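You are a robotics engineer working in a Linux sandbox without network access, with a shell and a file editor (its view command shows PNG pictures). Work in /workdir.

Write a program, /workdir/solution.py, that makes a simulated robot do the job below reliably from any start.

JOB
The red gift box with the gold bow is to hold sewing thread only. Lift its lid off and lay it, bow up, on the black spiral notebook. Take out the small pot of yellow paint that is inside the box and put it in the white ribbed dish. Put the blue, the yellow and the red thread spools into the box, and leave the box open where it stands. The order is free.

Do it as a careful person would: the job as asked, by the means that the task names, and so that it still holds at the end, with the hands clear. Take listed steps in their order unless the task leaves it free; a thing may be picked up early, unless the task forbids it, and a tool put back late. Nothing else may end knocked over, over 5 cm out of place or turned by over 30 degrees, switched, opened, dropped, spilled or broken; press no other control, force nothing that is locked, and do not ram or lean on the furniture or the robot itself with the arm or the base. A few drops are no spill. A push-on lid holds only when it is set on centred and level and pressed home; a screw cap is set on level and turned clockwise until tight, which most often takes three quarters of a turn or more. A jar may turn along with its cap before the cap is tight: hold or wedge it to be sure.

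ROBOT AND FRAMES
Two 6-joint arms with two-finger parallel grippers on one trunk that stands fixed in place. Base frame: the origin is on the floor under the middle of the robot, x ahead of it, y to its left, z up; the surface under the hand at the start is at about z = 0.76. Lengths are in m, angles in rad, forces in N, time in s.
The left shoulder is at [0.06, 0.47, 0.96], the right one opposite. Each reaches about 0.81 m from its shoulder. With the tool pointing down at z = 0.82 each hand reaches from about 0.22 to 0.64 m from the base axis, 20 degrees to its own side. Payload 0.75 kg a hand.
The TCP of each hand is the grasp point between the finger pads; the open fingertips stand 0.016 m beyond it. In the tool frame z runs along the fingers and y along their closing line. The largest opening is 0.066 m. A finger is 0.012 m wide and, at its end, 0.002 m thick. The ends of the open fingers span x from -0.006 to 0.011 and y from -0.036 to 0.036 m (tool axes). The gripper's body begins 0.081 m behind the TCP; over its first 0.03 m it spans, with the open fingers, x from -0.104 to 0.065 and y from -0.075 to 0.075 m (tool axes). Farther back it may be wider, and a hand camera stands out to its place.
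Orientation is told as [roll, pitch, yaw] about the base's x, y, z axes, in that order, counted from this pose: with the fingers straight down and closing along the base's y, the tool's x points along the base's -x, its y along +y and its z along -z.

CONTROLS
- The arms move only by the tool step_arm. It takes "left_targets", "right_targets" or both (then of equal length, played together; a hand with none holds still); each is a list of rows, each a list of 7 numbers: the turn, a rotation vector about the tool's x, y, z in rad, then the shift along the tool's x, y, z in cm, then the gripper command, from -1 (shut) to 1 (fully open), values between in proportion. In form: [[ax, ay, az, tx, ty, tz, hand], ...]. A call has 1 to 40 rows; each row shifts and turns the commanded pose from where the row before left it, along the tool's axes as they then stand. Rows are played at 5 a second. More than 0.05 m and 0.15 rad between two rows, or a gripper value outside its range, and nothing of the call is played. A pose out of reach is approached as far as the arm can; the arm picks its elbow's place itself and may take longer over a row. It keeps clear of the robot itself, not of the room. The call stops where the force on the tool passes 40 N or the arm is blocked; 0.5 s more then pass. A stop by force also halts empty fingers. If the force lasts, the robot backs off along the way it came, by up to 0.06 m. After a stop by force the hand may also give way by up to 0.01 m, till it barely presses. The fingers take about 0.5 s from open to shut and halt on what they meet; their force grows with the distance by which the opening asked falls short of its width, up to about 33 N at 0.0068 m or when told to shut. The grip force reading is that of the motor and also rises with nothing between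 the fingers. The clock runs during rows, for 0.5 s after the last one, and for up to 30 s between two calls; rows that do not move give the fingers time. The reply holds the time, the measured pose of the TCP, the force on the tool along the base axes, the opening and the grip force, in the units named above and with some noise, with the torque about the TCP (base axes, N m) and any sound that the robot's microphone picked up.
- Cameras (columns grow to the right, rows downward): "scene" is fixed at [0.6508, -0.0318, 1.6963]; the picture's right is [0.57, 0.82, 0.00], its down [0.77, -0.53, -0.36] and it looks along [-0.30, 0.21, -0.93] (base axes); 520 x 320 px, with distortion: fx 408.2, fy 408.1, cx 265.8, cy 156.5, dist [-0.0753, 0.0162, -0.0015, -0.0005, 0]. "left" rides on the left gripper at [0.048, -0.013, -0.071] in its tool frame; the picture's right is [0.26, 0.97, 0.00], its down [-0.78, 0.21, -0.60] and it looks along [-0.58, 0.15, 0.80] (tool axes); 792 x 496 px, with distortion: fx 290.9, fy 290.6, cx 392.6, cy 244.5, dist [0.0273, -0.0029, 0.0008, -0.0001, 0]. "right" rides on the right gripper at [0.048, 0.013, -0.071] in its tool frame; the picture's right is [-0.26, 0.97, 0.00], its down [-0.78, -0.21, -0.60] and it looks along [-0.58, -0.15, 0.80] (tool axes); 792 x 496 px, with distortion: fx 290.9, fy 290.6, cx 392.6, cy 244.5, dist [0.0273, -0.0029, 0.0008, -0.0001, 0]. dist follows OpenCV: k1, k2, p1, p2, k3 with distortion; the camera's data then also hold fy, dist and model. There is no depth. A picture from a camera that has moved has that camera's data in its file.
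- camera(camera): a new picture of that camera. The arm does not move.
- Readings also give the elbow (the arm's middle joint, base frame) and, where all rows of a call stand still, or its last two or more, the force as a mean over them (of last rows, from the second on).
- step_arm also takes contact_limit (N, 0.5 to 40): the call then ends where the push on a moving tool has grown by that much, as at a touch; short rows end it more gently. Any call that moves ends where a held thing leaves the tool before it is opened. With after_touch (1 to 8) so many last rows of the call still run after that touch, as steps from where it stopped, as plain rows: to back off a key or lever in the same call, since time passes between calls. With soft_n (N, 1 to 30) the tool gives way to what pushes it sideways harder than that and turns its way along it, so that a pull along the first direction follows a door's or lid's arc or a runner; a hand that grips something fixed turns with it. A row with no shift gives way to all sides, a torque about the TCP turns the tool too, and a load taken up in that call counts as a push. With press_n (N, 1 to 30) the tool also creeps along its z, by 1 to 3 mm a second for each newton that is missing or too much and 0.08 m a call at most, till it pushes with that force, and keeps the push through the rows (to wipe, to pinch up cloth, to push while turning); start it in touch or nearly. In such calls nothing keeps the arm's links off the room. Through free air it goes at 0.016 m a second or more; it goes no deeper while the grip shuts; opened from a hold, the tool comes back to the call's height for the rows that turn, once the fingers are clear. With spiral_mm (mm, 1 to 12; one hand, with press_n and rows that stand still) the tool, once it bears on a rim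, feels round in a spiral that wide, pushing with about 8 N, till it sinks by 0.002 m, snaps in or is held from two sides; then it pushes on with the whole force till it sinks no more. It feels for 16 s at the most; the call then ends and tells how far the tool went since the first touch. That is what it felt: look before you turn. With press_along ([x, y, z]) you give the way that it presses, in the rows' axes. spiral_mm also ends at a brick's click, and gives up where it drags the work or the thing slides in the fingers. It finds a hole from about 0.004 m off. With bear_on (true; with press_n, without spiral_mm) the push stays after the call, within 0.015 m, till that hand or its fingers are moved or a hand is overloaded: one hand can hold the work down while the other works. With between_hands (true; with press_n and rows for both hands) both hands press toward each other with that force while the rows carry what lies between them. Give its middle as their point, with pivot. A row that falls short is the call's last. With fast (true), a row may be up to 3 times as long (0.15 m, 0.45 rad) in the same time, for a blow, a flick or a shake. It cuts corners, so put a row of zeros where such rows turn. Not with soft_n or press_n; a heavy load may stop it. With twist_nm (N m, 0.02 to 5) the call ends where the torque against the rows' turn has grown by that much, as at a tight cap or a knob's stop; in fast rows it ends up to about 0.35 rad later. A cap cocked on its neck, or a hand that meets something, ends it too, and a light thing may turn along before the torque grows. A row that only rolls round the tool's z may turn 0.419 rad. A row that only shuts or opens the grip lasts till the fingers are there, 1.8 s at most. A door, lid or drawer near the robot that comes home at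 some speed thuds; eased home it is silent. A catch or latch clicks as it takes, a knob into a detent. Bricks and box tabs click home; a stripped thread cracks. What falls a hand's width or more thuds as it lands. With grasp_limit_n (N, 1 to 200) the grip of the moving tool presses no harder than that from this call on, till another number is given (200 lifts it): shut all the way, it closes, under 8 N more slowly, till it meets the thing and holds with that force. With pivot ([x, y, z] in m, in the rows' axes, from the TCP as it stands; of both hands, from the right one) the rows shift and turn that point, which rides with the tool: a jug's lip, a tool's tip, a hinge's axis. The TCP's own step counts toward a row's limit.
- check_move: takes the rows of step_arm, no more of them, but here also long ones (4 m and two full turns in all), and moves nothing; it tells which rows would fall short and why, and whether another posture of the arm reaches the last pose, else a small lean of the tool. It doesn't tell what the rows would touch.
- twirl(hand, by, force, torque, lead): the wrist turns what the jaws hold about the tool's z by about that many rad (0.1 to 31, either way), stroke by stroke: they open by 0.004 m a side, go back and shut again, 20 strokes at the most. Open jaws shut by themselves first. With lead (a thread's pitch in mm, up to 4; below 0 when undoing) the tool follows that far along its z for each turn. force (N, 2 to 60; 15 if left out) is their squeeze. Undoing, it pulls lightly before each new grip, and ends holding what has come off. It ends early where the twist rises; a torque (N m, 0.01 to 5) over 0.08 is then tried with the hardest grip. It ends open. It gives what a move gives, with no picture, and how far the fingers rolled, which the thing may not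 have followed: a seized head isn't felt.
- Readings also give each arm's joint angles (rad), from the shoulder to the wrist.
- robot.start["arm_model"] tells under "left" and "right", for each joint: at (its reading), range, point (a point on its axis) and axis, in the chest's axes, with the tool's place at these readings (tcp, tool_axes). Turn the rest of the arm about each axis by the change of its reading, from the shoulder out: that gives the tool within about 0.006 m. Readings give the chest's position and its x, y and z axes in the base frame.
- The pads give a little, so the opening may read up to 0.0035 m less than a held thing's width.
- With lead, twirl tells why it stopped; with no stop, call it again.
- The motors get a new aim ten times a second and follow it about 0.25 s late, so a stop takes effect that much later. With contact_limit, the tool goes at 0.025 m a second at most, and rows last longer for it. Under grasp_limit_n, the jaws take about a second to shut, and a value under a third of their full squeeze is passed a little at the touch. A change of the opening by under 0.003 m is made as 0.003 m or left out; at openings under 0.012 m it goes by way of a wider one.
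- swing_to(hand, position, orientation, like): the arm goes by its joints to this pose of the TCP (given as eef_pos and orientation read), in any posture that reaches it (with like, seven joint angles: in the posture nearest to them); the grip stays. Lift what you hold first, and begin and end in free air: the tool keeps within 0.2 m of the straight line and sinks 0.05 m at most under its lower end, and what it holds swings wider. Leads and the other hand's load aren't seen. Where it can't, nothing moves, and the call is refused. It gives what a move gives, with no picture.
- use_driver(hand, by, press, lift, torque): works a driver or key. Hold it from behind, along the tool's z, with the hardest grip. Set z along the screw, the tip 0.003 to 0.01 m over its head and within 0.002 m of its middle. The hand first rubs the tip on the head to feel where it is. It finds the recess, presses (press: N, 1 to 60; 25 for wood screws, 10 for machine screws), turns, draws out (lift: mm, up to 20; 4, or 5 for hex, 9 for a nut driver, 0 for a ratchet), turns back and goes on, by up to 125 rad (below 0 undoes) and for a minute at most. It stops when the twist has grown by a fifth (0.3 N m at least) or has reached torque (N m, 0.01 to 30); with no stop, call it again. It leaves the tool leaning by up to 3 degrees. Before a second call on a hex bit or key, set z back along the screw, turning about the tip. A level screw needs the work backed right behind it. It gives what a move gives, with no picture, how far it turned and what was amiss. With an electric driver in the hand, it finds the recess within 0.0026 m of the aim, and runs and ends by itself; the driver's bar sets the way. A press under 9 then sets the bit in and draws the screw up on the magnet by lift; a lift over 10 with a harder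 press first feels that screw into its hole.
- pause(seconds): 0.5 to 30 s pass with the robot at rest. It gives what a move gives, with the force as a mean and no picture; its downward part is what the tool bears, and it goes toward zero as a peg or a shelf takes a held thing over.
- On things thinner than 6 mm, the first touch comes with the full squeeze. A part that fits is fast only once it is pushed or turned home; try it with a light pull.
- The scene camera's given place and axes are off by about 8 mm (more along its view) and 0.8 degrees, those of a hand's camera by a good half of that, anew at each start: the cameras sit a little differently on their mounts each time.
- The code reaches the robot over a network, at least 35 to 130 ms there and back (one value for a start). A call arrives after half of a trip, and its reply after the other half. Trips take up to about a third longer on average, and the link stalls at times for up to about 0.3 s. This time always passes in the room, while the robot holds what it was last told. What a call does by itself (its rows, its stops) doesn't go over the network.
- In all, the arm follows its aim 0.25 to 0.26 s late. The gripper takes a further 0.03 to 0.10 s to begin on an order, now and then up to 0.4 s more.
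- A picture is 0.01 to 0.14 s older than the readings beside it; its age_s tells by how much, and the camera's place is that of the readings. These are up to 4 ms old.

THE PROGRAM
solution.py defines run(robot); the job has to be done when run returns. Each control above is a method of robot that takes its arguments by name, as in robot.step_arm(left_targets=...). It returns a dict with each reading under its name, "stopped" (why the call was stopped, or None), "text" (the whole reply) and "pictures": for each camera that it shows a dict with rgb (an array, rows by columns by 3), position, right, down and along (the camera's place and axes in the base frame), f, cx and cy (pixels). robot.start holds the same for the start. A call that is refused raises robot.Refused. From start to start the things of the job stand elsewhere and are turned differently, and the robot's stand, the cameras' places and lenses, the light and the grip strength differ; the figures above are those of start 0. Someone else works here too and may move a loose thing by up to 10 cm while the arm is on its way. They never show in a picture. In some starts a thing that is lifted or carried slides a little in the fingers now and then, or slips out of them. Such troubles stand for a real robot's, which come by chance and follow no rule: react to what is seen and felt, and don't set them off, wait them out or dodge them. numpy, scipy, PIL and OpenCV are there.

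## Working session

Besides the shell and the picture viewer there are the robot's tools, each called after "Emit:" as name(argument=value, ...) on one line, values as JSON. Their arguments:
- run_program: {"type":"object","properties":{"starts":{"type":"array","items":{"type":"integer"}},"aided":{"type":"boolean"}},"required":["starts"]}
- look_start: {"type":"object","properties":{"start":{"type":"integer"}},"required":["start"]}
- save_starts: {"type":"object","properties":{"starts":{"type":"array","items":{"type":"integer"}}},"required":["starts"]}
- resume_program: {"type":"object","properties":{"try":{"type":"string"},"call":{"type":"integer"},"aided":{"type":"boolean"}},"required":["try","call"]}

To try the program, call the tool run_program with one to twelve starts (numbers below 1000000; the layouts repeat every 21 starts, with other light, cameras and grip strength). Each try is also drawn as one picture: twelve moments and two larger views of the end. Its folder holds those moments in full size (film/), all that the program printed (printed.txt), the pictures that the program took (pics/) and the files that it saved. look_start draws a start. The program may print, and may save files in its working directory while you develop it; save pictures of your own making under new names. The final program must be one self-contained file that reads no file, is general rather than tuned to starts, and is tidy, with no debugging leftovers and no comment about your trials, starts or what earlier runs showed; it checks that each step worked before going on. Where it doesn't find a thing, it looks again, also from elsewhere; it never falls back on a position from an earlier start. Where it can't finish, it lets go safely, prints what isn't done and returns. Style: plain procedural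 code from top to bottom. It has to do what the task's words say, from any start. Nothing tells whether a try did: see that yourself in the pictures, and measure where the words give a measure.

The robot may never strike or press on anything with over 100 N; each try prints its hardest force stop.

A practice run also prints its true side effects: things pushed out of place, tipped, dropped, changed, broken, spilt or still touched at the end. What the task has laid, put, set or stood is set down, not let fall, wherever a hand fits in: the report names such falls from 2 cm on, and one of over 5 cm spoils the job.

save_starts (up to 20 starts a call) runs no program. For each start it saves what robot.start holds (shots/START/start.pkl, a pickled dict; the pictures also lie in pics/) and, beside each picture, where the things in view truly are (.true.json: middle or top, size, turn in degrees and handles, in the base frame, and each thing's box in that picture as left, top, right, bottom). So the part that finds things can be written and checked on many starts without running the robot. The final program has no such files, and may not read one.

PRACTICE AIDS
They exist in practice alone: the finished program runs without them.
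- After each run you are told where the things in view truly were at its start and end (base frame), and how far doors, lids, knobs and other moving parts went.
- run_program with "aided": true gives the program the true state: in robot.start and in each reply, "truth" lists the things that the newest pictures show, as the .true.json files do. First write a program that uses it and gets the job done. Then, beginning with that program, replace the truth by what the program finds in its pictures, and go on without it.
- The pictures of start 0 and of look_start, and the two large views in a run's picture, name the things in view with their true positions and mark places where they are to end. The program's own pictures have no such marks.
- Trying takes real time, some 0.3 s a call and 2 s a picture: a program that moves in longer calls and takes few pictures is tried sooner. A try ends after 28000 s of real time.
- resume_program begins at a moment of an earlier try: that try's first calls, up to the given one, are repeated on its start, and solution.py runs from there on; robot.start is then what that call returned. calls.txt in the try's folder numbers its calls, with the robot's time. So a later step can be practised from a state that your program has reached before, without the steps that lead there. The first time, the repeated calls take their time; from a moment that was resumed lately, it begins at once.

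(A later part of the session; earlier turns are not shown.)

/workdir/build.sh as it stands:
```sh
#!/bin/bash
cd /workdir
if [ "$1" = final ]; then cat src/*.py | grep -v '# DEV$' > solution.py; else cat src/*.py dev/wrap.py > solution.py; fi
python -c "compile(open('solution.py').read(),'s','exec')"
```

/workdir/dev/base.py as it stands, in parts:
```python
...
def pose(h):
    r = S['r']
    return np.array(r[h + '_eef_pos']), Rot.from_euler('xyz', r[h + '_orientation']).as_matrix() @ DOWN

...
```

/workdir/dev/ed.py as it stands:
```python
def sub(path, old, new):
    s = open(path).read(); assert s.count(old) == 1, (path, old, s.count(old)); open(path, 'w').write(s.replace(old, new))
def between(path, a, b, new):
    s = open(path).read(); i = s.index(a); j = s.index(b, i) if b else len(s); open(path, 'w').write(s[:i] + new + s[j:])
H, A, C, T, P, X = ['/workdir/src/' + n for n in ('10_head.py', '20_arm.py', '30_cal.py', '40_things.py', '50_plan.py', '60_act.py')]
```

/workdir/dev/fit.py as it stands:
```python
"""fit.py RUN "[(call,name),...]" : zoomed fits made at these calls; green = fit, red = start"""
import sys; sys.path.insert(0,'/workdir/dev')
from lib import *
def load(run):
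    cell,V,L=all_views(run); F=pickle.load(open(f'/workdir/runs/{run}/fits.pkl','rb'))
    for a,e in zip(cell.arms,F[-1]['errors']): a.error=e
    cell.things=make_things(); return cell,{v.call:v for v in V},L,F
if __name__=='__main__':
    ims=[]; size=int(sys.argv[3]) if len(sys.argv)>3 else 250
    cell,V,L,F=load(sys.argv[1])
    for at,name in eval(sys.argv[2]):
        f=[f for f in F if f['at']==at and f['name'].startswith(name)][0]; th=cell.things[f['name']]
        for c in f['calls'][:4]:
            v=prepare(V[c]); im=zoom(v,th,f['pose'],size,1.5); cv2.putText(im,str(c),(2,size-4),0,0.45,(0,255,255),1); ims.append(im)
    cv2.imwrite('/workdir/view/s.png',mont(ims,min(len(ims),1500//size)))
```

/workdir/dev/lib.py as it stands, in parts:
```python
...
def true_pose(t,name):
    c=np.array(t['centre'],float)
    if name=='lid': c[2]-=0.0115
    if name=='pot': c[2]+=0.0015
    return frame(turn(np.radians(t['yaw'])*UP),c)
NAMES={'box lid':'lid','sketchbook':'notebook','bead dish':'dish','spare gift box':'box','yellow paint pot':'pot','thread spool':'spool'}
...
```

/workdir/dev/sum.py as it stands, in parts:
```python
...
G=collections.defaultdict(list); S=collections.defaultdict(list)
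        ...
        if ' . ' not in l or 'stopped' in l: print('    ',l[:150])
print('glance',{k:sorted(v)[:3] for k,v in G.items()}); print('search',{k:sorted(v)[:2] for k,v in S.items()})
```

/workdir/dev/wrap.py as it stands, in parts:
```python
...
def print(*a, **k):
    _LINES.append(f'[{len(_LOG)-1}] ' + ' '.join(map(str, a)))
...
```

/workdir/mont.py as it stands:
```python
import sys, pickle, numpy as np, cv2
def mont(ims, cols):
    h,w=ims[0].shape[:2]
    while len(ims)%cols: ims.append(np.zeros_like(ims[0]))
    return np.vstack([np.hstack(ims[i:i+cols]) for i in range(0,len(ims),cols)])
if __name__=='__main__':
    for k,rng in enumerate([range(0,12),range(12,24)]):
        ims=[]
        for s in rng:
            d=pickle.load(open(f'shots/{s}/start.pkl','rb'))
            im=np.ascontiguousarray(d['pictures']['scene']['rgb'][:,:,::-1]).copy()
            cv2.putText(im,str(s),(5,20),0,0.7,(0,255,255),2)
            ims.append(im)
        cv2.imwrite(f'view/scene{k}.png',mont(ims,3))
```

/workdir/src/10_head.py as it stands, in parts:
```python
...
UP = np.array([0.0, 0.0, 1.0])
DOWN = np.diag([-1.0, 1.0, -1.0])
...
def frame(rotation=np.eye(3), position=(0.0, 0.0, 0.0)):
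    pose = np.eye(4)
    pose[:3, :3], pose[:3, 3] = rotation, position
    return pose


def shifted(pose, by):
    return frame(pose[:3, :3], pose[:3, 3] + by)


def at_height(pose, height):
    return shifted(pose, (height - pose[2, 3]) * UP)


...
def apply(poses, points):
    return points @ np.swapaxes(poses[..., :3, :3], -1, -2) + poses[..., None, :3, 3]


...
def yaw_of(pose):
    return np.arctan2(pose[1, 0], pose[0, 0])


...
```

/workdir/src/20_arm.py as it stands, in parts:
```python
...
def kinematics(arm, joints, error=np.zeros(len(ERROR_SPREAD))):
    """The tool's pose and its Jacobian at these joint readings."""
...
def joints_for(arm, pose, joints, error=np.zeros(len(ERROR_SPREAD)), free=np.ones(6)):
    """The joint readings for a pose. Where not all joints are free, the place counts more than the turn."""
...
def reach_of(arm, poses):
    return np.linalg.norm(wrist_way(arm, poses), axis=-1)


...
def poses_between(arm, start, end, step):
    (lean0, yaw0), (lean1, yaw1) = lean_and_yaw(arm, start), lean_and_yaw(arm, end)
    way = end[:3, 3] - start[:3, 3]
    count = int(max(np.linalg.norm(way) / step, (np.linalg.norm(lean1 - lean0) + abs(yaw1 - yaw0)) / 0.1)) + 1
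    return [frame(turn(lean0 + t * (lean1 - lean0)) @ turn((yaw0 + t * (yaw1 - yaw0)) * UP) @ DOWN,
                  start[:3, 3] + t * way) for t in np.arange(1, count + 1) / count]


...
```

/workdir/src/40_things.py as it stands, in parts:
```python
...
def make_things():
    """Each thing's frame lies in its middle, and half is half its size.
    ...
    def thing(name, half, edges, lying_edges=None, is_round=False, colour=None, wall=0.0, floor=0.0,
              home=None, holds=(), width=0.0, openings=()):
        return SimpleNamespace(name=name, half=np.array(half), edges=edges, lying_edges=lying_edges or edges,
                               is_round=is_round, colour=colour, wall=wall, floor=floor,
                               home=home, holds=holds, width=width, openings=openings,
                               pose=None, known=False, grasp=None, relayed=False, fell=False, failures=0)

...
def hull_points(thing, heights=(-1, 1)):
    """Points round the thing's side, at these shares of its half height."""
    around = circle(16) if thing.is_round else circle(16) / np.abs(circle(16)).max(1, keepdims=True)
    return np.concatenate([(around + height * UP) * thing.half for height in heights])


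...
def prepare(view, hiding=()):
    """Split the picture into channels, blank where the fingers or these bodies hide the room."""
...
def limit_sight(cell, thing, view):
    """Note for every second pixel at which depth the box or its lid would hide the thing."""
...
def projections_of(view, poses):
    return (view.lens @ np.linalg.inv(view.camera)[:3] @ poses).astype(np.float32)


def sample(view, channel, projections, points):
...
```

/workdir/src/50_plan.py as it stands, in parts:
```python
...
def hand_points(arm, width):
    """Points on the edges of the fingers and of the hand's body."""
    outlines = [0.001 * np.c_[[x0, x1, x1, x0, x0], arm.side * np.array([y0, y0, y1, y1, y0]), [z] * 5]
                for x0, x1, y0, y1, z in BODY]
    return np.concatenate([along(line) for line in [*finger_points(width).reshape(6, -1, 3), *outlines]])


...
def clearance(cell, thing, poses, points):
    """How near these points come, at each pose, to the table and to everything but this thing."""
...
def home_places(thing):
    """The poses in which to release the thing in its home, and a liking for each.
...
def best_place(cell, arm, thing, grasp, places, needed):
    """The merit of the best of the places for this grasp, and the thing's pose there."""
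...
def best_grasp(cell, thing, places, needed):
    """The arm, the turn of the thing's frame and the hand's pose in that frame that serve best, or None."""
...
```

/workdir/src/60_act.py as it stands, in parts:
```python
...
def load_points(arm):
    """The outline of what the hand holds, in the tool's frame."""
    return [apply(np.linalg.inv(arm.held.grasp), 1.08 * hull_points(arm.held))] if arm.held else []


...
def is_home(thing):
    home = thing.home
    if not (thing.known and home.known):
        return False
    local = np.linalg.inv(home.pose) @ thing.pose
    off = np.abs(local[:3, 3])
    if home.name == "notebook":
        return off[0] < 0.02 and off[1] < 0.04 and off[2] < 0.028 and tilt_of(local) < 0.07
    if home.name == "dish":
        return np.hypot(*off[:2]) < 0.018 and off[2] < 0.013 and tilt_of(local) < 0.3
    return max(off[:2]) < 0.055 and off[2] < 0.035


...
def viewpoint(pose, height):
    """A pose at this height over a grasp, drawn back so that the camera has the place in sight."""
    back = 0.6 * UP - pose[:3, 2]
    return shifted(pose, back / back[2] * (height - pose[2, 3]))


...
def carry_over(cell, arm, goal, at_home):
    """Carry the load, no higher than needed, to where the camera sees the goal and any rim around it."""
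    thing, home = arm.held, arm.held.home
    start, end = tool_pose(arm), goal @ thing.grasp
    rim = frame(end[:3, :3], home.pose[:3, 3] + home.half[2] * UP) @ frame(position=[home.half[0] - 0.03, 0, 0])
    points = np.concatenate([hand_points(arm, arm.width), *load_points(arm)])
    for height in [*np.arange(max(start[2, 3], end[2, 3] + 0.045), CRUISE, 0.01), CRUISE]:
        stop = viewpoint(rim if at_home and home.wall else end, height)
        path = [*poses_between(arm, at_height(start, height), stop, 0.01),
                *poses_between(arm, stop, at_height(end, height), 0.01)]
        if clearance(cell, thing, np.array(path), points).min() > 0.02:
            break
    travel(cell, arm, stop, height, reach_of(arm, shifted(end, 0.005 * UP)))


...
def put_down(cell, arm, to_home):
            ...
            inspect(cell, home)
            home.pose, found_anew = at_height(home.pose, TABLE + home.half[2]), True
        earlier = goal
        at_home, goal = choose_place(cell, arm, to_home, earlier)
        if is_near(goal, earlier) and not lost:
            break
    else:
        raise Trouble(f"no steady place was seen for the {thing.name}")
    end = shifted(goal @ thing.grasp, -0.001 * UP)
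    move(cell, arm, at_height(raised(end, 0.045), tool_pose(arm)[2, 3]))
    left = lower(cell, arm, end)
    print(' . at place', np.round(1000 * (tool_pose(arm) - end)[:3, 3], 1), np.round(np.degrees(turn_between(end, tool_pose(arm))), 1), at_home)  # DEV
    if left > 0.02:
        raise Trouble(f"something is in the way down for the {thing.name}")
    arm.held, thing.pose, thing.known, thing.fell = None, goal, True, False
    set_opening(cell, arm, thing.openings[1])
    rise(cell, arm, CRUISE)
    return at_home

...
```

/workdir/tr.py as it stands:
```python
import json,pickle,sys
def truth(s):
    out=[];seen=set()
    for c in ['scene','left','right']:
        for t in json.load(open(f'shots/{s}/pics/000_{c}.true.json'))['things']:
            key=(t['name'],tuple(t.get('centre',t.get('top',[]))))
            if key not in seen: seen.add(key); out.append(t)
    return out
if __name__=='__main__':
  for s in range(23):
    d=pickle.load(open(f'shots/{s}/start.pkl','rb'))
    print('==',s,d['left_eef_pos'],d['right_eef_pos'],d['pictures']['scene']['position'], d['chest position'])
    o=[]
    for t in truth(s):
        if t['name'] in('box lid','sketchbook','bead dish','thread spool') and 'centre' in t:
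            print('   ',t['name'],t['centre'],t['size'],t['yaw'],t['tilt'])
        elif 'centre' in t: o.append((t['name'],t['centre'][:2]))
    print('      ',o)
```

View /workdir/view/s.png

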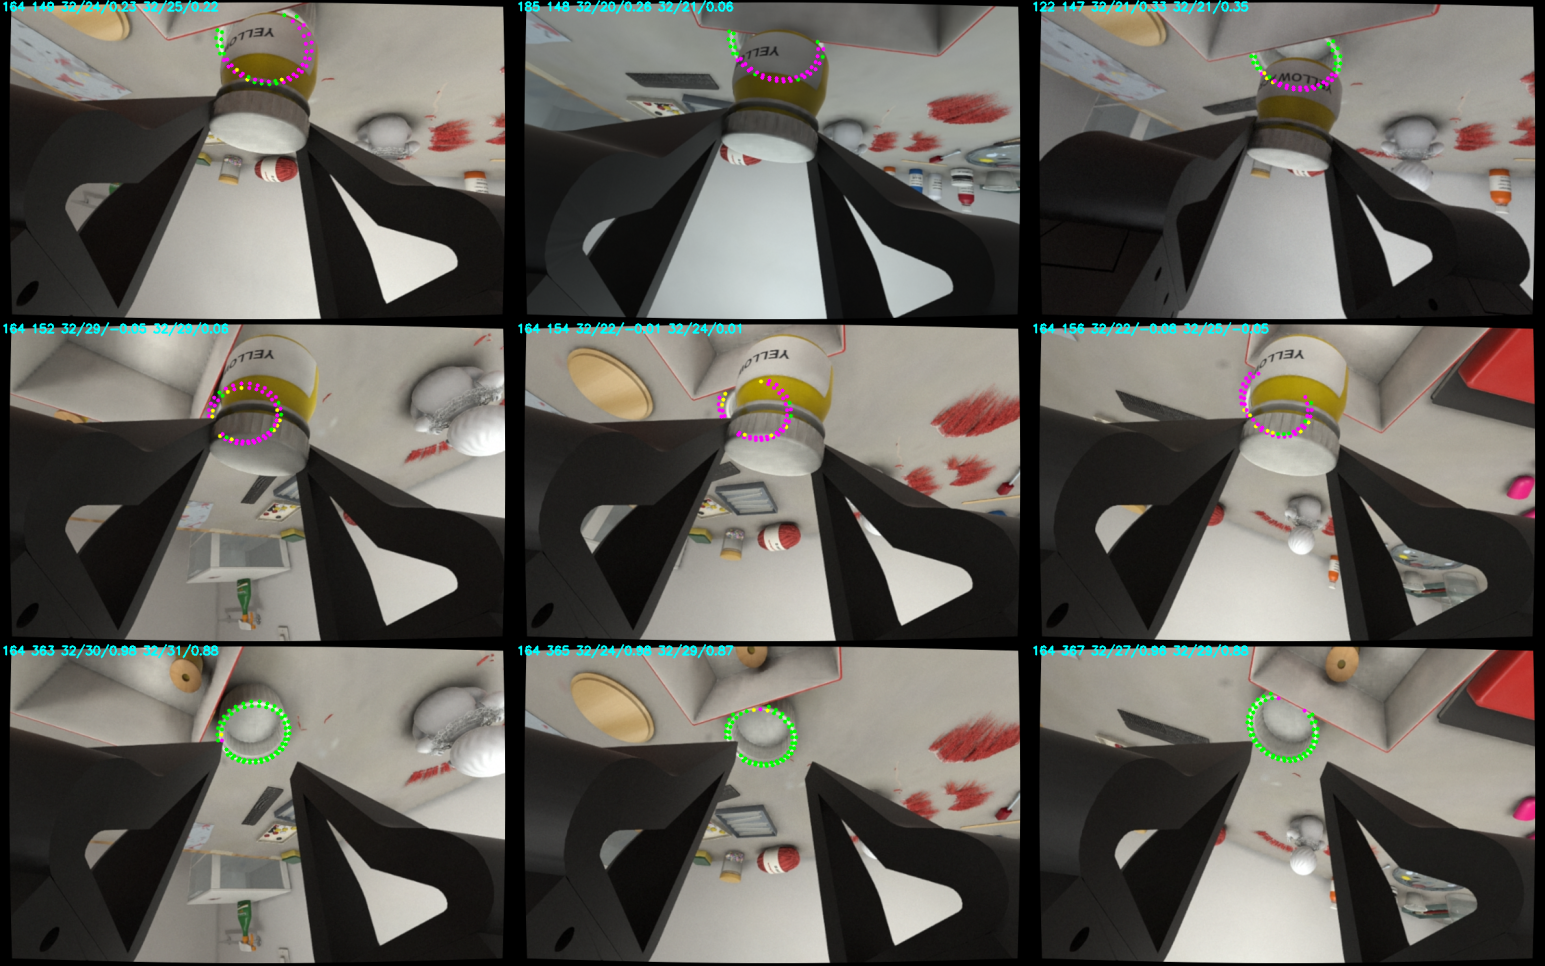

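```bash
cd /workdir && grep -h "glance dish" runs/01[89]_*/notes.txt runs/020_*/notes.txt | awk '{print $NF}' | sort | tr '\n' ' '; cat > dev/t24.py <<'E'
"""share of the dish's rim that the carrying hand's camera sees, by the viewpoint's offset"""
import sys; sys.path.insert(0,'/workdir/dev')
import lib, copy
from t11 import *
from tr import truth
cell0,V,L,F=load('020_start110'); base={v.arm.name:v for v in V.values()}
OFF=[(0.015,0),(0.015,-0.03),(0.015,-0.045),(0.015,-0.06),(0.015,0.045),(0.0,-0.045),(-0.015,-0.045),(-0.03,-0.045),(-0.015,0),(-0.03,0),(-0.045,0)]
print(' '*40,OFF)
for seed in (0,1,3,6,8,17,19,20):
    cell=SimpleNamespace(arms=cell0.arms,things=make_things()); th=cell.things
    for t in truth(seed):
        if t['name'] in NAMES and 'centre' in t and NAMES[t['name']] in ('lid','dish'):
            n=NAMES[t['name']]; th[n].pose=true_pose(t,n); th[n].known=True
    th['box'].pose=at_height(th['lid'].pose,0.8085); th['box'].known=True; th['lid'].known=False
    pot=th['pot']; home=th['dish']; pot.pose=frame(position=[0.33,0.0,0.7825])
    arm,_,grasp=best_grasp(cell,pot,home_places(pot),0.004) or best_grasp(cell,pot,home_places(pot),-0.001)
    goal=best_place(cell,arm,pot,grasp,home_places(pot),-0.003)[1]; end=goal@grasp; arm.held=pot; pot.grasp=grasp; out=[]
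    for ox,oy in OFF:
        rim=frame(end[:3,:3],home.pose[:3,3]+home.half[2]*UP)@frame(position=[ox,oy*arm.side,0]); r=[]
        for h in (0.87,0.925):
            stop=viewpoint(rim,h); v=copy.copy(base[arm.name]); v.width=0.039; v.rgb=np.maximum(v.rgb,1)
            j=v.joints
            for p in poses_between(arm,kinematics(arm,j,arm.error)[0],stop,0.03): j=joints_for(arm,p,j,arm.error)
            v.joints=j; prepare(v,load_points(arm)); limit_sight(cell,home,v)
            r.append(np.isfinite(sample(v,'light',projections_of(v,home.pose[None]),home.edges[0].points)).sum())
        out.append('%2d/%2d(%.3f)'%(*r,reach_of(arm,stop)))
    arm.held=None
    print(seed,arm.name[0],'tilt %.0f'%np.degrees(np.arcsin(-grasp[2,0])),*out)
E
OMP_NUM_THREADS=1 python dev/t24.py; for r in runs/018_* runs/022_start122; do python - $r <<'E'
import sys,pickle,re
r=sys.argv[1]; L=pickle.load(open(r+'/log.pkl','rb')); N=open(r+'/notes.txt').read()
for c in re.findall(r'\[(\d+)\]  . glance dish',N):
    c=int(c); a=L[c][1]['camera']; print(r,a,L[c-1][2][a+'_eef_pos'])
E
done
```

```text
0.13 0.19 0.20 0.41 0.62 0.65 0.66 0.69 0.69 0.70 0.70 0.74 0.74 0.75 0.77                                          [(0.015, 0), (0.015, -0.03), (0.015, -0.045), (0.015, -0.06), (0.015, 0.045), (0.0, -0.045), (-0.015, -0.045), (-0.03, -0.045), (-0.015, 0), (-0.03, 0), (-0.045, 0)]
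0 r tilt 27 14/16(0.534) 13/15(0.536) 14/17(0.538) 17/18(0.539) 17/22(0.535) 18/20(0.552) 21/22(0.567) 19/17(0.582) 18/15(0.564) 14/13(0.579) 12/11(0.594)
1 r tilt 48 10/17(0.502) 12/16(0.504) 16/17(0.506) 18/19(0.508) 20/17(0.502) 17/21(0.522) 20/17(0.538) 19/15(0.554) 18/11(0.534) 13/11(0.551) 11/13(0.567)
3 r tilt 36 13/16(0.527) 13/16(0.527) 16/17(0.528) 19/18(0.529) 20/22(0.531) 19/19(0.543) 20/19(0.559) 18/16(0.574) 17/12(0.558) 14/11(0.573) 12/ 9(0.589)
6 l tilt 33 13/15(0.540) 13/14(0.555) 16/16(0.564) 18/18(0.572) 19/16(0.519) 18/19(0.576) 20/15(0.589) 17/14(0.602) 16/10(0.566) 12/ 9(0.580)  9/ 8(0.593)
8 r tilt 24 14/17(0.543) 13/16(0.543) 14/16(0.544) 16/19(0.545) 16/21(0.546) 17/20(0.558) 21/22(0.573) 19/17(0.588) 19/15(0.572) 14/12(0.587) 12/12(0.602)
17 l tilt 42  0/ 3(0.529)  0/ 4(0.545)  0/ 6(0.554)  0/ 8(0.563)  5/ 9(0.507)  4/ 8(0.567)  9/12(0.580) 13/12(0.593)  9/ 9(0.556) 12/ 8(0.569)  9/ 8(0.583)
19 r tilt -0 15/18(0.566) 11/15(0.567) 13/16(0.568) 14/17(0.570) 14/18(0.568) 16/19(0.583) 19/22(0.597) 24/24(0.611) 23/22(0.595) 17/19(0.609) 14/18(0.624)
20 r tilt 30 14/16(0.538) 13/15(0.538) 15/17(0.539) 18/18(0.540) 18/22(0.541) 18/20(0.553) 21/22(0.568) 18/16(0.583) 18/14(0.568) 14/13(0.583) 12/11(0.598)
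runs/018_start70 right [0.5167, -0.0188, 0.8765]
runs/018_start71 right [0.5057, -0.0594, 0.8724]
runs/018_start72 right [0.5219, -0.0602, 0.8785]
runs/018_start73 right [0.5242, -0.0707, 0.8777]
runs/022_start122 left [0.5726, 0.1151, 0.9206]
```

```bash
cd /workdir && sed -i 's/^OFF=.*/OFF=[(0.015,0),(0.015,0.045),(0.015,0.06),(0.015,0.075),(0,0.03),(0,0.045),(0,0.06),(0,0.075),(-0.015,0.03),(-0.015,0.045),(-0.015,0.06)]/' dev/t24.py; OMP_NUM_THREADS=1 python dev/t24.py
```

```text
                                         [(0.015, 0), (0.015, 0.045), (0.015, 0.06), (0.015, 0.075), (0, 0.03), (0, 0.045), (0, 0.06), (0, 0.075), (-0.015, 0.03), (-0.015, 0.045), (-0.015, 0.06)]
0 r tilt 27 14/16(0.534) 17/22(0.535) 21/25(0.536) 31/25(0.537) 19/17(0.549) 19/17(0.549) 19/19(0.550) 25/23(0.552) 15/14(0.564) 15/14(0.564) 17/16(0.565)
1 r tilt 48 10/17(0.502) 20/17(0.502) 23/17(0.503) 29/19(0.504) 18/12(0.518) 17/14(0.518) 18/16(0.519) 24/18(0.520) 13/10(0.534) 12/12(0.534) 14/16(0.535)
3 r tilt 36 13/16(0.527) 20/22(0.531) 23/22(0.533) 30/22(0.535) 19/14(0.544) 18/15(0.546) 19/17(0.548) 25/21(0.550) 15/12(0.560) 15/12(0.561) 15/15(0.563)
6 l tilt 33 13/15(0.540) 19/16(0.519) 23/17(0.513) 25/20(0.507) 15/12(0.539) 15/13(0.533) 16/15(0.527) 23/18(0.521) 11/11(0.553) 12/12(0.546) 14/13(0.540)
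8 r tilt 24 14/17(0.543) 16/21(0.546) 19/24(0.548) 27/29(0.550) 18/18(0.559) 19/18(0.560) 21/20(0.562) 26/24(0.564) 14/14(0.574) 15/15(0.575) 16/16(0.577)
17 l tilt 42  0/ 3(0.529)  5/ 9(0.507)  8/12(0.500) 11/16(0.493)  6/10(0.527)  8/11(0.520) 11/14(0.514) 18/15(0.508) 10/ 8(0.541) 10/10(0.535) 14/11(0.528)
19 r tilt -0 15/18(0.566) 14/18(0.568) 16/20(0.569) 20/24(0.571) 17/21(0.581) 18/23(0.582) 20/27(0.583) 22/32(0.585) 17/22(0.595) 15/22(0.596) 15/23(0.597)
20 r tilt 30 14/16(0.538) 18/22(0.541) 21/25(0.542) 31/24(0.545) 20/16(0.554) 18/16(0.556) 19/17(0.557) 25/23(0.559) 15/13(0.569) 15/14(0.570) 16/15(0.572)
```

```bash
cd /workdir && python - <<'E'
import sys; sys.path.insert(0,'dev')
from ed import *
sub(X,'''    rim = frame(end[:3, :3], home.pose[:3, 3] + home.half[2] * UP) @ frame(position=[home.half[0] - 0.03, 0, 0])
''','''    beside_load = [home.half[0] - 0.03, 0.075 * arm.side if home.name == "dish" else 0.0, 0.0]
    rim = frame(end[:3, :3], home.pose[:3, 3] + home.half[2] * UP) @ frame(position=beside_load)
''')
E
time (OMP_NUM_THREADS=1 python dev/fake.py "range(0,11)" 0 0 0 v > /tmp/a & OMP_NUM_THREADS=1 python dev/fake.py "range(11,21)" 0 0 0 v > /tmp/b; wait); grep -hE "^[0-9]+ [0-9]+s" /tmp/a /tmp/b | cut -c1-260
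```

```text
0 17s 285 OK >lid left home | >pot left spare | >pot right home | >blue right spare | >blue left home | >yellow left home | >red left home
1 16s 317 OK >lid left home | >pot left spare | >pot right home | >blue right spare | >blue left home | >yellow right spare | >yellow left home | >red left home
2 18s 323 OK >lid left home | >pot left spare | >pot right home | >blue right spare | >blue left home | >yellow right spare | >yellow left home | >red left home
3 18s 351 OK >lid left home | >pot left spare | >pot right home | >blue right spare | >blue left home | >yellow right spare | >yellow left home | >red left spare | >red left home -0.001
4 16s 285 OK >lid left home | >pot left spare | >pot right home | >blue left home | >yellow right spare | >yellow left home | >red left home
5 16s 282 OK >lid left home | >pot left spare | >pot right home | >blue left home | >yellow right spare | >yellow left home | >red left home
6 15s 250 OK >lid left home | >pot left spare | >pot right home | >blue left home | >yellow left home | >red left home
7 16s 282 OK >lid left home | >pot left spare | >pot left home | >blue left home | >yellow left home | >red right spare | >red left home
8 15s 282 OK >lid left home | >pot left spare | >pot right home | >blue left home | >yellow right spare | >yellow left home | >red left home
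9 16s 316 OK >lid left home | >pot left spare | >pot right home | >blue right spare | >blue left home | >yellow left home | >red right spare | >red left home
10 16s 282 OK >lid left home | >pot left spare | >pot right home | >blue left home | >yellow right spare | >yellow left home | >red left home
11 12s 248 OK >lid left home | >pot left spare | >pot right home | >blue left home | >yellow left home | >red left home
12 16s 282 OK >lid left home | >pot left spare | >pot right home | >blue left home | >yellow right spare | >yellow left home | >red left home
13 17s 316 OK >lid left home | >pot left spare | >pot right home | >blue right spare | >blue left home | >yellow right spare | >yellow left home | >red left home
14 17s 316 OK >lid left home | >pot left spare | >pot right home | >blue right spare | >blue left home | >yellow right spare | >yellow left home | >red left home
15 15s 283 OK >lid left home | >pot left spare | >pot right home | >blue left home | >yellow right spare | >yellow left home | >red left home
16 14s 248 OK >lid left home | >pot left spare | >pot right home | >blue left home | >yellow left home | >red left home
17 14s 250 OK >lid left home | >pot left spare | >pot left home | RELEASED pot at 6 mm | !the pot does not rest in its place as it should. | >blue left home | >yellow left home | >red left home
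18 19s 316 OK >lid left home | >pot left spare | >pot right home | >blue right spare | >blue left home | >yellow left home | >red right spare | >red left home
19 13s 244 OK >lid left home | >pot left home | >blue left home | >yellow right spare | >yellow left home | >red left home
20 18s 320 OK >lid left home | >pot left spare | >pot right home | >blue right spare | >blue left home | >yellow right spare | >yellow left home | >red left home
real	2m59.776s
user	5m16.861s
sys	0m15.135s
```

```bash
cd /workdir && python - <<'E'
import sys; sys.path.insert(0,'dev')
from ed import *
sub(X,"off[2] < 0.013","off[2] < 0.02")
sub(X,'''    end = shifted(goal @ thing.grasp, -0.001 * UP)
''','''    end = shifted(goal @ thing.grasp, -0.001 * UP)
    print(' . goal', thing.name, np.round(1000 * (goal - home.pose)[:3, 3]), 'room %.1f reach %.3f heading %.0f' % (1000 * clearance(cell, thing, (goal @ thing.grasp)[None], np.r_[hand_points(arm, thing.openings[1]), apply(np.linalg.inv(thing.grasp), hull_points(thing, (0, 1)))])[0], reach_of(arm, end), np.degrees(yaw_of(end @ frame(DOWN)))))  # DEV
''')
E
OMP_NUM_THREADS=1 python dev/fake.py "[3]" 0 0 0 v | grep -E "plan|goal" > /tmp/a & OMP_NUM_THREADS=1 python dev/fake.py "[17]" 0 0 0 v | grep -E "plan|goal|Trouble" >/tmp/b; wait; cat /tmp/a /tmp/b
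```

```text
 . plan lid left home 0.004 tilt 30 hold 0.0270
 . goal lid [ 0.  0. 21.] room 14.5 reach 0.322 heading 13
 . plan pot left spare 0.004 tilt 15 hold 0.0090
 . goal pot [-245.   25.   -1.] room 22.5 reach 0.518 heading -60
 . plan pot right home 0.004 tilt 36 hold 0.0160
 . goal pot [0. 0. 7.] room 4.7 reach 0.567 heading 40
 . plan blue spool right spare 0.004 tilt 21 hold 0.0040
 . goal blue spool [-195. -100.  -27.] room 18.9 reach 0.484 heading 60
 . plan blue spool left home 0.004 tilt 12 hold 0.0080
 . goal blue spool [-16.   0. -23.] room 8.7 reach 0.571 heading 0
 . plan yellow spool right spare 0.004 tilt -0 hold 0.0040
 . goal yellow spool [-195. -100.  -27.] room 19.5 reach 0.559 heading 60
 . plan yellow spool left home 0.004 tilt 15 hold 0.0080
 . goal yellow spool [ 16.   8. -23.] room 4.8 reach 0.580 heading 0
 . plan red spool left spare 0.004 tilt -0 hold 0.0040
 . goal red spool [-195. -100.  -27.] room 19.5 reach 0.559 heading -60
 . plan red spool left home -0.001 tilt 21 hold 0.0080
 . goal red spool [ -8. -32. -23.] room 3.3 reach 0.583 heading -90
 . plan lid left home 0.004 tilt 12 hold 0.0270
 . goal lid [ 0.  0. 21.] room 14.5 reach 0.400 heading 11
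 . plan pot left spare 0.004 tilt 3 hold 0.0050
 . goal pot [-351. -111.   -1.] room 21.4 reach 0.553 heading -60
 . plan pot left home 0.004 tilt 42 hold 0.0160
 . goal pot [ 0.  0. 13.] room 2.8 reach 0.574 heading -12
 . plan blue spool left home 0.004 tilt -0 hold 0.0040
 . goal blue spool [  0.  16. -23.] room 11.5 reach 0.568 heading -90
 . plan yellow spool left home 0.004 tilt 18 hold 0.0080
 . goal yellow spool [ 40.   0. -23.] room 6.1 reach 0.560 heading -0
 . plan red spool left home 0.004 tilt -0 hold 0.0040
 . goal red spool [-32.   0. -23.] room 5.2 reach 0.552 heading 0
```

```bash
cd /workdir && ./build.sh
```

```text
(no output)
```

Emit:
run_program(starts=[164,185,227,248,106,127], aided=true)

```text
start 164: the program ran to its end; ended at 515 s after 320 calls; force stops 0; side effects: none; picture: runs/023_start164/film.png
truly, at the start (base frame, m): box lid middle [0.5, 0.1, 0.857], turned -90.0 degrees; sketchbook middle [0.44, 0.277, 0.766], turned -78.0 degrees; bead dish top [0.631, 0.066, 0.768], turned 103.0 degrees; thread spool middle [0.326, 0.018, 0.781], turned -120.0 degrees; thread spool middle [0.44, -0.039, 0.781], turned 48.0 degrees; thread spool middle [0.329, 0.078, 0.781], turned 86.0 degrees; moss bag middle [0.339, -0.25, 0.77]; display base middle [0.55, -0.135, 0.766], turned -90.0 degrees; spare gift box middle [0.5, 0.1, 0.808], turned -90.0 degrees; bead dish middle [0.631, 0.066, 0.783], turned 103.0 degrees
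truly, at the end (base frame, m): box lid middle [0.443, 0.278, 0.799], turned 11.0 degrees; sketchbook middle [0.44, 0.277, 0.766], turned -78.0 degrees; yellow paint pot middle [0.626, 0.067, 0.789], turned -31.0 degrees; bead dish top [0.631, 0.066, 0.768], turned 103.0 degrees; thread spool middle [0.499, 0.108, 0.785], turned -150.0 degrees; spare box top [0.499, 0.1, 0.764], turned -91.0 degrees; thread spool middle [0.539, 0.091, 0.785], turned 117.0 degrees; thread spool middle [0.467, 0.098, 0.785], turned 140.0 degrees; moss bag middle [0.339, -0.25, 0.77]; silicone finger cap middle [0.548, 0.408, 0.767], turned 161.0 degrees; silicone finger cap middle [0.6, 0.423, 0.767], turned -137.0 degrees; paint rag middle [0.608, -0.367, 0.761], its own corners [[0.498, -0.274, 0.761], [0.513, -0.471, 0.761], [0.711, -0.457, 0.761], [0.696, -0.26, 0.761]], 100% lying open
truly, parts that move: doll head turns from 0 (shut) to 90 (open) degrees: 0 at the start, 0 to 0 on the way, 0 at the end; doll right arm turns from 0 (shut) to 60 (open) degrees: -0 at the start, -0 to -0 on the way, -0 at the end; glue gun trigger turns from 0 (shut) to 17 (open) degrees: -0 at the start, -0 to -0 on the way, -0 at the end; glue gun switch slides from 0 (shut) to 8 (open) mm: 8 at the start, 8 to 8 on the way, 8 at the end

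start 185: the program ran to its end; ended at 501 s after 320 calls; force stops 0; side effects: none; picture: runs/023_start185/film.png
truly, at the start (base frame, m): box lid middle [0.5, 0.1, 0.857], turned -90.0 degrees; sketchbook middle [0.44, 0.277, 0.766], turned -79.0 degrees; bead dish top [0.631, 0.066, 0.768], turned 103.0 degrees; thread spool middle [0.326, 0.018, 0.781], turned -120.0 degrees; thread spool middle [0.44, -0.039, 0.781], turned 48.0 degrees; thread spool middle [0.329, 0.078, 0.781], turned 86.0 degrees; spare gift box middle [0.5, 0.1, 0.808], turned -90.0 degrees; moss bag middle [0.339, -0.25, 0.77]; display base middle [0.55, -0.135, 0.766], turned -90.0 degrees
truly, at the end (base frame, m): box lid middle [0.44, 0.277, 0.799], turned 10.0 degrees; sketchbook middle [0.44, 0.277, 0.766], turned -79.0 degrees; yellow paint pot middle [0.636, 0.063, 0.789], turned -16.0 degrees; bead dish top [0.631, 0.066, 0.768], turned 103.0 degrees; thread spool middle [0.499, 0.109, 0.785], turned -151.0 degrees; spare box top [0.498, 0.101, 0.764], turned -93.0 degrees; thread spool middle [0.539, 0.09, 0.785], turned 111.0 degrees; thread spool middle [0.487, 0.063, 0.785], turned 48.0 degrees; moss bag middle [0.339, -0.25, 0.77]; silicone finger cap middle [0.548, 0.407, 0.767], turned 161.0 degrees; silicone finger cap middle [0.6, 0.423, 0.767], turned -137.0 degrees; spare gift box middle [0.498, 0.101, 0.808], turned -93.0 degrees; paint rag middle [0.608, -0.367, 0.761], its own corners [[0.498, -0.274, 0.761], [0.513, -0.471, 0.761], [0.711, -0.457, 0.761], [0.696, -0.26, 0.761]], 100% lying open
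truly, parts that move: doll head turns from 0 (shut) to 90 (open) degrees: 0 at the start, 0 to 0 on the way, 0 at the end; doll right arm turns from 0 (shut) to 60 (open) degrees: -0 at the start, -0 to -0 on the way, -0 at the end; glue gun trigger turns from 0 (shut) to 17 (open) degrees: -0 at the start, -0 to -0 on the way, -0 at the end; glue gun switch slides from 0 (shut) to 8 (open) mm: 8 at the start, 8 to 8 on the way, 8 at the end

start 227: the program ran to its end; ended at 501 s after 318 calls; force stops 0; side effects: none; picture: runs/023_start227/film.png
truly, at the start (base frame, m): box lid middle [0.5, 0.1, 0.857], turned -90.0 degrees; sketchbook middle [0.44, 0.277, 0.766], turned -78.0 degrees; bead dish top [0.631, 0.066, 0.768], turned 103.0 degrees; thread spool middle [0.326, 0.018, 0.781], turned -120.0 degrees; thread spool middle [0.44, -0.039, 0.781], turned 48.0 degrees; thread spool middle [0.329, 0.078, 0.781], turned 86.0 degrees; moss bag middle [0.339, -0.25, 0.77]; spare gift box middle [0.5, 0.1, 0.808], turned -90.0 degrees; display base middle [0.55, -0.135, 0.766], turned -90.0 degrees; silicone finger cap middle [0.548, 0.408, 0.767], turned 161.0 degrees; bead dish middle [0.631, 0.066, 0.783], turned 103.0 degrees; silicone finger cap middle [0.6, 0.423, 0.767], turned -137.0 degrees
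truly, at the end (base frame, m): box lid middle [0.442, 0.276, 0.799], turned 11.0 degrees; sketchbook middle [0.44, 0.277, 0.766], turned -79.0 degrees; yellow paint pot middle [0.632, 0.063, 0.789], turned -16.0 degrees; bead dish top [0.631, 0.066, 0.768], turned 103.0 degrees; thread spool middle [0.5, 0.109, 0.785], turned -151.0 degrees; spare box top [0.5, 0.1, 0.764], turned -91.0 degrees; thread spool middle [0.541, 0.089, 0.785], turned 116.0 degrees; thread spool middle [0.466, 0.102, 0.785], turned 140.0 degrees; moss bag middle [0.339, -0.25, 0.77]; silicone finger cap middle [0.548, 0.408, 0.767], turned 161.0 degrees; silicone finger cap middle [0.6, 0.423, 0.767], turned -137.0 degrees; paint rag middle [0.608, -0.367, 0.761], its own corners [[0.498, -0.274, 0.761], [0.513, -0.471, 0.761], [0.711, -0.457, 0.761], [0.696, -0.26, 0.761]], 100% lying open
truly, parts that move: doll head turns from 0 (shut) to 90 (open) degrees: 0 at the start, 0 to 0 on the way, 0 at the end; doll right arm turns from 0 (shut) to 60 (open) degrees: -0 at the start, -0 to -0 on the way, -0 at the end; glue gun trigger turns from 0 (shut) to 17 (open) degrees: -0 at the start, -0 to -0 on the way, -0 at the end; glue gun switch slides from 0 (shut) to 8 (open) mm: 8 at the start, 8 to 8 on the way, 8 at the end; doll right leg turns from 0 (shut) to 80 (open) degrees: 0 at the start, 0 to 0 on the way, 0 at the end

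start 248: the program ran to its end; ended at 485 s after 320 calls; force stops 0; side effects: none; picture: runs/023_start248/film.png
truly, at the start (base frame, m): box lid middle [0.5, 0.1, 0.857], turned -90.0 degrees; sketchbook middle [0.44, 0.277, 0.766], turned -79.0 degrees; bead dish top [0.631, 0.066, 0.768], turned 103.0 degrees; thread spool middle [0.326, 0.018, 0.781], turned -120.0 degrees; thread spool middle [0.44, -0.039, 0.781], turned 48.0 degrees; thread spool middle [0.329, 0.078, 0.781], turned 86.0 degrees; spare gift box middle [0.5, 0.1, 0.808], turned -90.0 degrees; moss bag middle [0.339, -0.25, 0.77]; silicone finger cap middle [0.548, 0.407, 0.767], turned 161.0 degrees; silicone finger cap middle [0.6, 0.423, 0.767], turned -137.0 degrees; display base middle [0.55, -0.135, 0.766], turned -90.0 degrees; silicone finger cap middle [0.63, 0.501, 0.767], turned -161.0 degrees; bead dish middle [0.631, 0.066, 0.783], turned 103.0 degrees
truly, at the end (base frame, m): box lid middle [0.439, 0.284, 0.799], turned 11.0 degrees; sketchbook middle [0.44, 0.277, 0.766], turned -79.0 degrees; yellow paint pot middle [0.63, 0.065, 0.789], turned -137.0 degrees; bead dish top [0.631, 0.066, 0.768], turned 103.0 degrees; thread spool middle [0.495, 0.11, 0.785], turned -151.0 degrees; spare box top [0.495, 0.102, 0.764], turned -91.0 degrees; thread spool middle [0.535, 0.092, 0.785], turned 112.0 degrees; thread spool middle [0.493, 0.063, 0.785], turned 50.0 degrees; moss bag middle [0.339, -0.25, 0.77]; silicone finger cap middle [0.548, 0.407, 0.767], turned 161.0 degrees; silicone finger cap middle [0.6, 0.423, 0.767], turned -137.0 degrees; spare gift box middle [0.495, 0.102, 0.808], turned -91.0 degrees
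truly, parts that move: doll head turns from 0 (shut) to 90 (open) degrees: 0 at the start, 0 to 0 on the way, 0 at the end; doll right arm turns from 0 (shut) to 60 (open) degrees: -0 at the start, -0 to -0 on the way, -0 at the end; glue gun trigger turns from 0 (shut) to 17 (open) degrees: -0 at the start, -0 to -0 on the way, -0 at the end; loaded glue stick slides from 0 (shut) to 110 (open) mm: 0 at the start, 0 to 0 on the way, 0 at the end; glue gun switch slides from 0 (shut) to 8 (open) mm: 8 at the start, 8 to 8 on the way, 8 at the end

start 106: the program ran to its end; ended at 618 s after 405 calls; force stops 0; side effects: none; picture: runs/023_start106/film.png
truly, at the start (base frame, m): box lid middle [0.55, 0.15, 0.857], turned -90.0 degrees; sketchbook middle [0.421, 0.377, 0.766], turned -113.0 degrees; bead dish top [0.6, 0.01, 0.768], turned -90.0 degrees; thread spool middle [0.45, -0.084, 0.781], turned 9.0 degrees; thread spool middle [0.504, -0.118, 0.781], turned 70.0 degrees; thread spool middle [0.321, -0.045, 0.781], turned -13.0 degrees; moss bag middle [0.389, -0.2, 0.77]; spare gift box middle [0.55, 0.15, 0.808], turned -90.0 degrees
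truly, at the end (base frame, m): box lid middle [0.418, 0.372, 0.799], turned -26.0 degrees; sketchbook middle [0.421, 0.377, 0.766], turned -113.0 degrees; yellow paint pot middle [0.599, 0.01, 0.789], turned -107.0 degrees; bead dish top [0.6, 0.01, 0.768], turned -90.0 degrees; thread spool middle [0.531, 0.149, 0.785], turned 116.0 degrees; spare box top [0.55, 0.15, 0.764], turned -92.0 degrees; thread spool middle [0.564, 0.148, 0.785], turned 143.0 degrees; thread spool middle [0.549, 0.116, 0.785], turned -40.0 degrees; moss bag middle [0.389, -0.2, 0.77]; silicone finger cap middle [0.598, 0.457, 0.767], turned 161.0 degrees
truly, parts that move: glue gun trigger turns from 0 (shut) to 17 (open) degrees: -0 at the start, -0 to -0 on the way, -0 at the end; doll head turns from 0 (shut) to 90 (open) degrees: 0 at the start, 0 to 0 on the way, 0 at the end; doll right arm turns from 0 (shut) to 60 (open) degrees: -0 at the start, -0 to -0 on the way, -0 at the end; loaded glue stick slides from 0 (shut) to 110 (open) mm: 0 at the start, 0 to 0 on the way, 0 at the end; glue gun switch slides from 0 (shut) to 8 (open) mm: 8 at the start, 8 to 8 on the way, 8 at the end

start 127: the program ran to its end; ended at 632 s after 404 calls; force stops 0; side effects: none; picture: runs/023_start127/film.png
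truly, at the start (base frame, m): box lid middle [0.55, 0.15, 0.857], turned -90.0 degrees; sketchbook middle [0.421, 0.377, 0.766], turned -113.0 degrees; bead dish top [0.6, 0.01, 0.768], turned -90.0 degrees; thread spool middle [0.45, -0.084, 0.781], turned 9.0 degrees; thread spool middle [0.504, -0.118, 0.781], turned 70.0 degrees; thread spool middle [0.321, -0.045, 0.781], turned -13.0 degrees; moss bag middle [0.389, -0.2, 0.77]; display base middle [0.6, -0.085, 0.766], turned -90.0 degrees; bead dish middle [0.6, 0.01, 0.783], turned -90.0 degrees; spare gift box middle [0.55, 0.15, 0.808], turned -90.0 degrees
truly, at the end (base frame, m): box lid middle [0.415, 0.373, 0.799], turned -23.0 degrees; sketchbook middle [0.421, 0.377, 0.766], turned -113.0 degrees; yellow paint pot middle [0.599, 0.013, 0.789], turned -100.0 degrees; bead dish top [0.6, 0.01, 0.768], turned -90.0 degrees; thread spool middle [0.533, 0.15, 0.785], turned 118.0 degrees; spare box top [0.55, 0.15, 0.764], turned -90.0 degrees; thread spool middle [0.574, 0.15, 0.785], turned 145.0 degrees; thread spool middle [0.55, 0.183, 0.785], turned -38.0 degrees; moss bag middle [0.389, -0.2, 0.77]; silicone finger cap middle [0.598, 0.457, 0.767], turned 161.0 degrees
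truly, parts that move: glue gun trigger turns from 0 (shut) to 17 (open) degrees: -0 at the start, -0 to -0 on the way, -0 at the end; doll head turns from 0 (shut) to 90 (open) degrees: 0 at the start, 0 to 0 on the way, 0 at the end; doll right arm turns from 0 (shut) to 60 (open) degrees: -0 at the start, -0 to -0 on the way, -0 at the end; loaded glue stick slides from 0 (shut) to 110 (open) mm: 0 at the start, 0 to 0 on the way, 0 at the end; glue gun switch slides from 0 (shut) to 8 (open) mm: 8 at the start, 8 to 8 on the way, 8 at the end
```

```bash
cd /workdir && cp -r src keep/src_023 && python - <<'E'
s=open('dev/sum.py').read()
s=s.replace("'| surveys',len(set(re.findall(r'\\[(\\d+)\\]  . search .* \\d \\d\\d ',N))))","'| room %.1f'%min([float(x) for x in re.findall(r'room (\\S+) reach',N)]+[99]),'| pot up',re.findall(r'goal pot \\[ *-?0\\. +-?0\\. +(\\d+)',N),'| surveys',len(set(re.findall(r'\\[(\\d+)\\]  . search .* \\d \\d\\d ',N))))")
s=s.replace("print('glance',{k:sorted(v)[:3] for k,v in G.items()}); print('search',{k:sorted(v)[:2] for k,v in S.items()})","print('glance',*['%s %s'%(k,sorted(v)[:2]) for k,v in G.items()]); print('search',*['%s %s'%(k,min(v)) for k,v in S.items()])")
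open('dev/sum.py','w').write(s)
E
python dev/sum.py runs/023_*
```

```text
023_start106 legs 8 | grasp xy 1.8 z -0.6..1.5 | place xy 1.6 z -1.4..3.1 | room 5.3 | pot up ['10'] | surveys 1
023_start127 legs 8 | grasp xy 2.5 z 0.1..1.4 | place xy 3.0 z 0.1..3.8 | room 2.9 | pot up ['7'] | surveys 1
023_start164 legs 6 | grasp xy 2.1 z -1.2..0.7 | place xy 2.4 z -1.9..3.7 | room 2.4 | pot up ['13'] | surveys 1
023_start185 legs 6 | grasp xy 2.3 z -3.2..1.2 | place xy 2.0 z 0.5..4.0 | room 1.6 | pot up ['13'] | surveys 1
023_start227 legs 6 | grasp xy 3.0 z -1.4..1.0 | place xy 2.2 z -1.0..5.3 | room 2.0 | pot up ['13'] | surveys 1
023_start248 legs 6 | grasp xy 3.0 z -2.4..1.5 | place xy 1.7 z -2.0..3.2 | room 2.4 | pot up ['16'] | surveys 1
glance lid [0.63, 0.64] pot [0.57, 0.59] dish [0.78, 0.8] spool [0.46, 0.46] box [0.72, 0.76]
search lid/far 0.71 spool/far 0.71 notebook/far 0.77 dish/far 0.72 notebook 0.71 lid 0.89 box 0.87 pot 0.65 dish 0.99 spool 0.65
```

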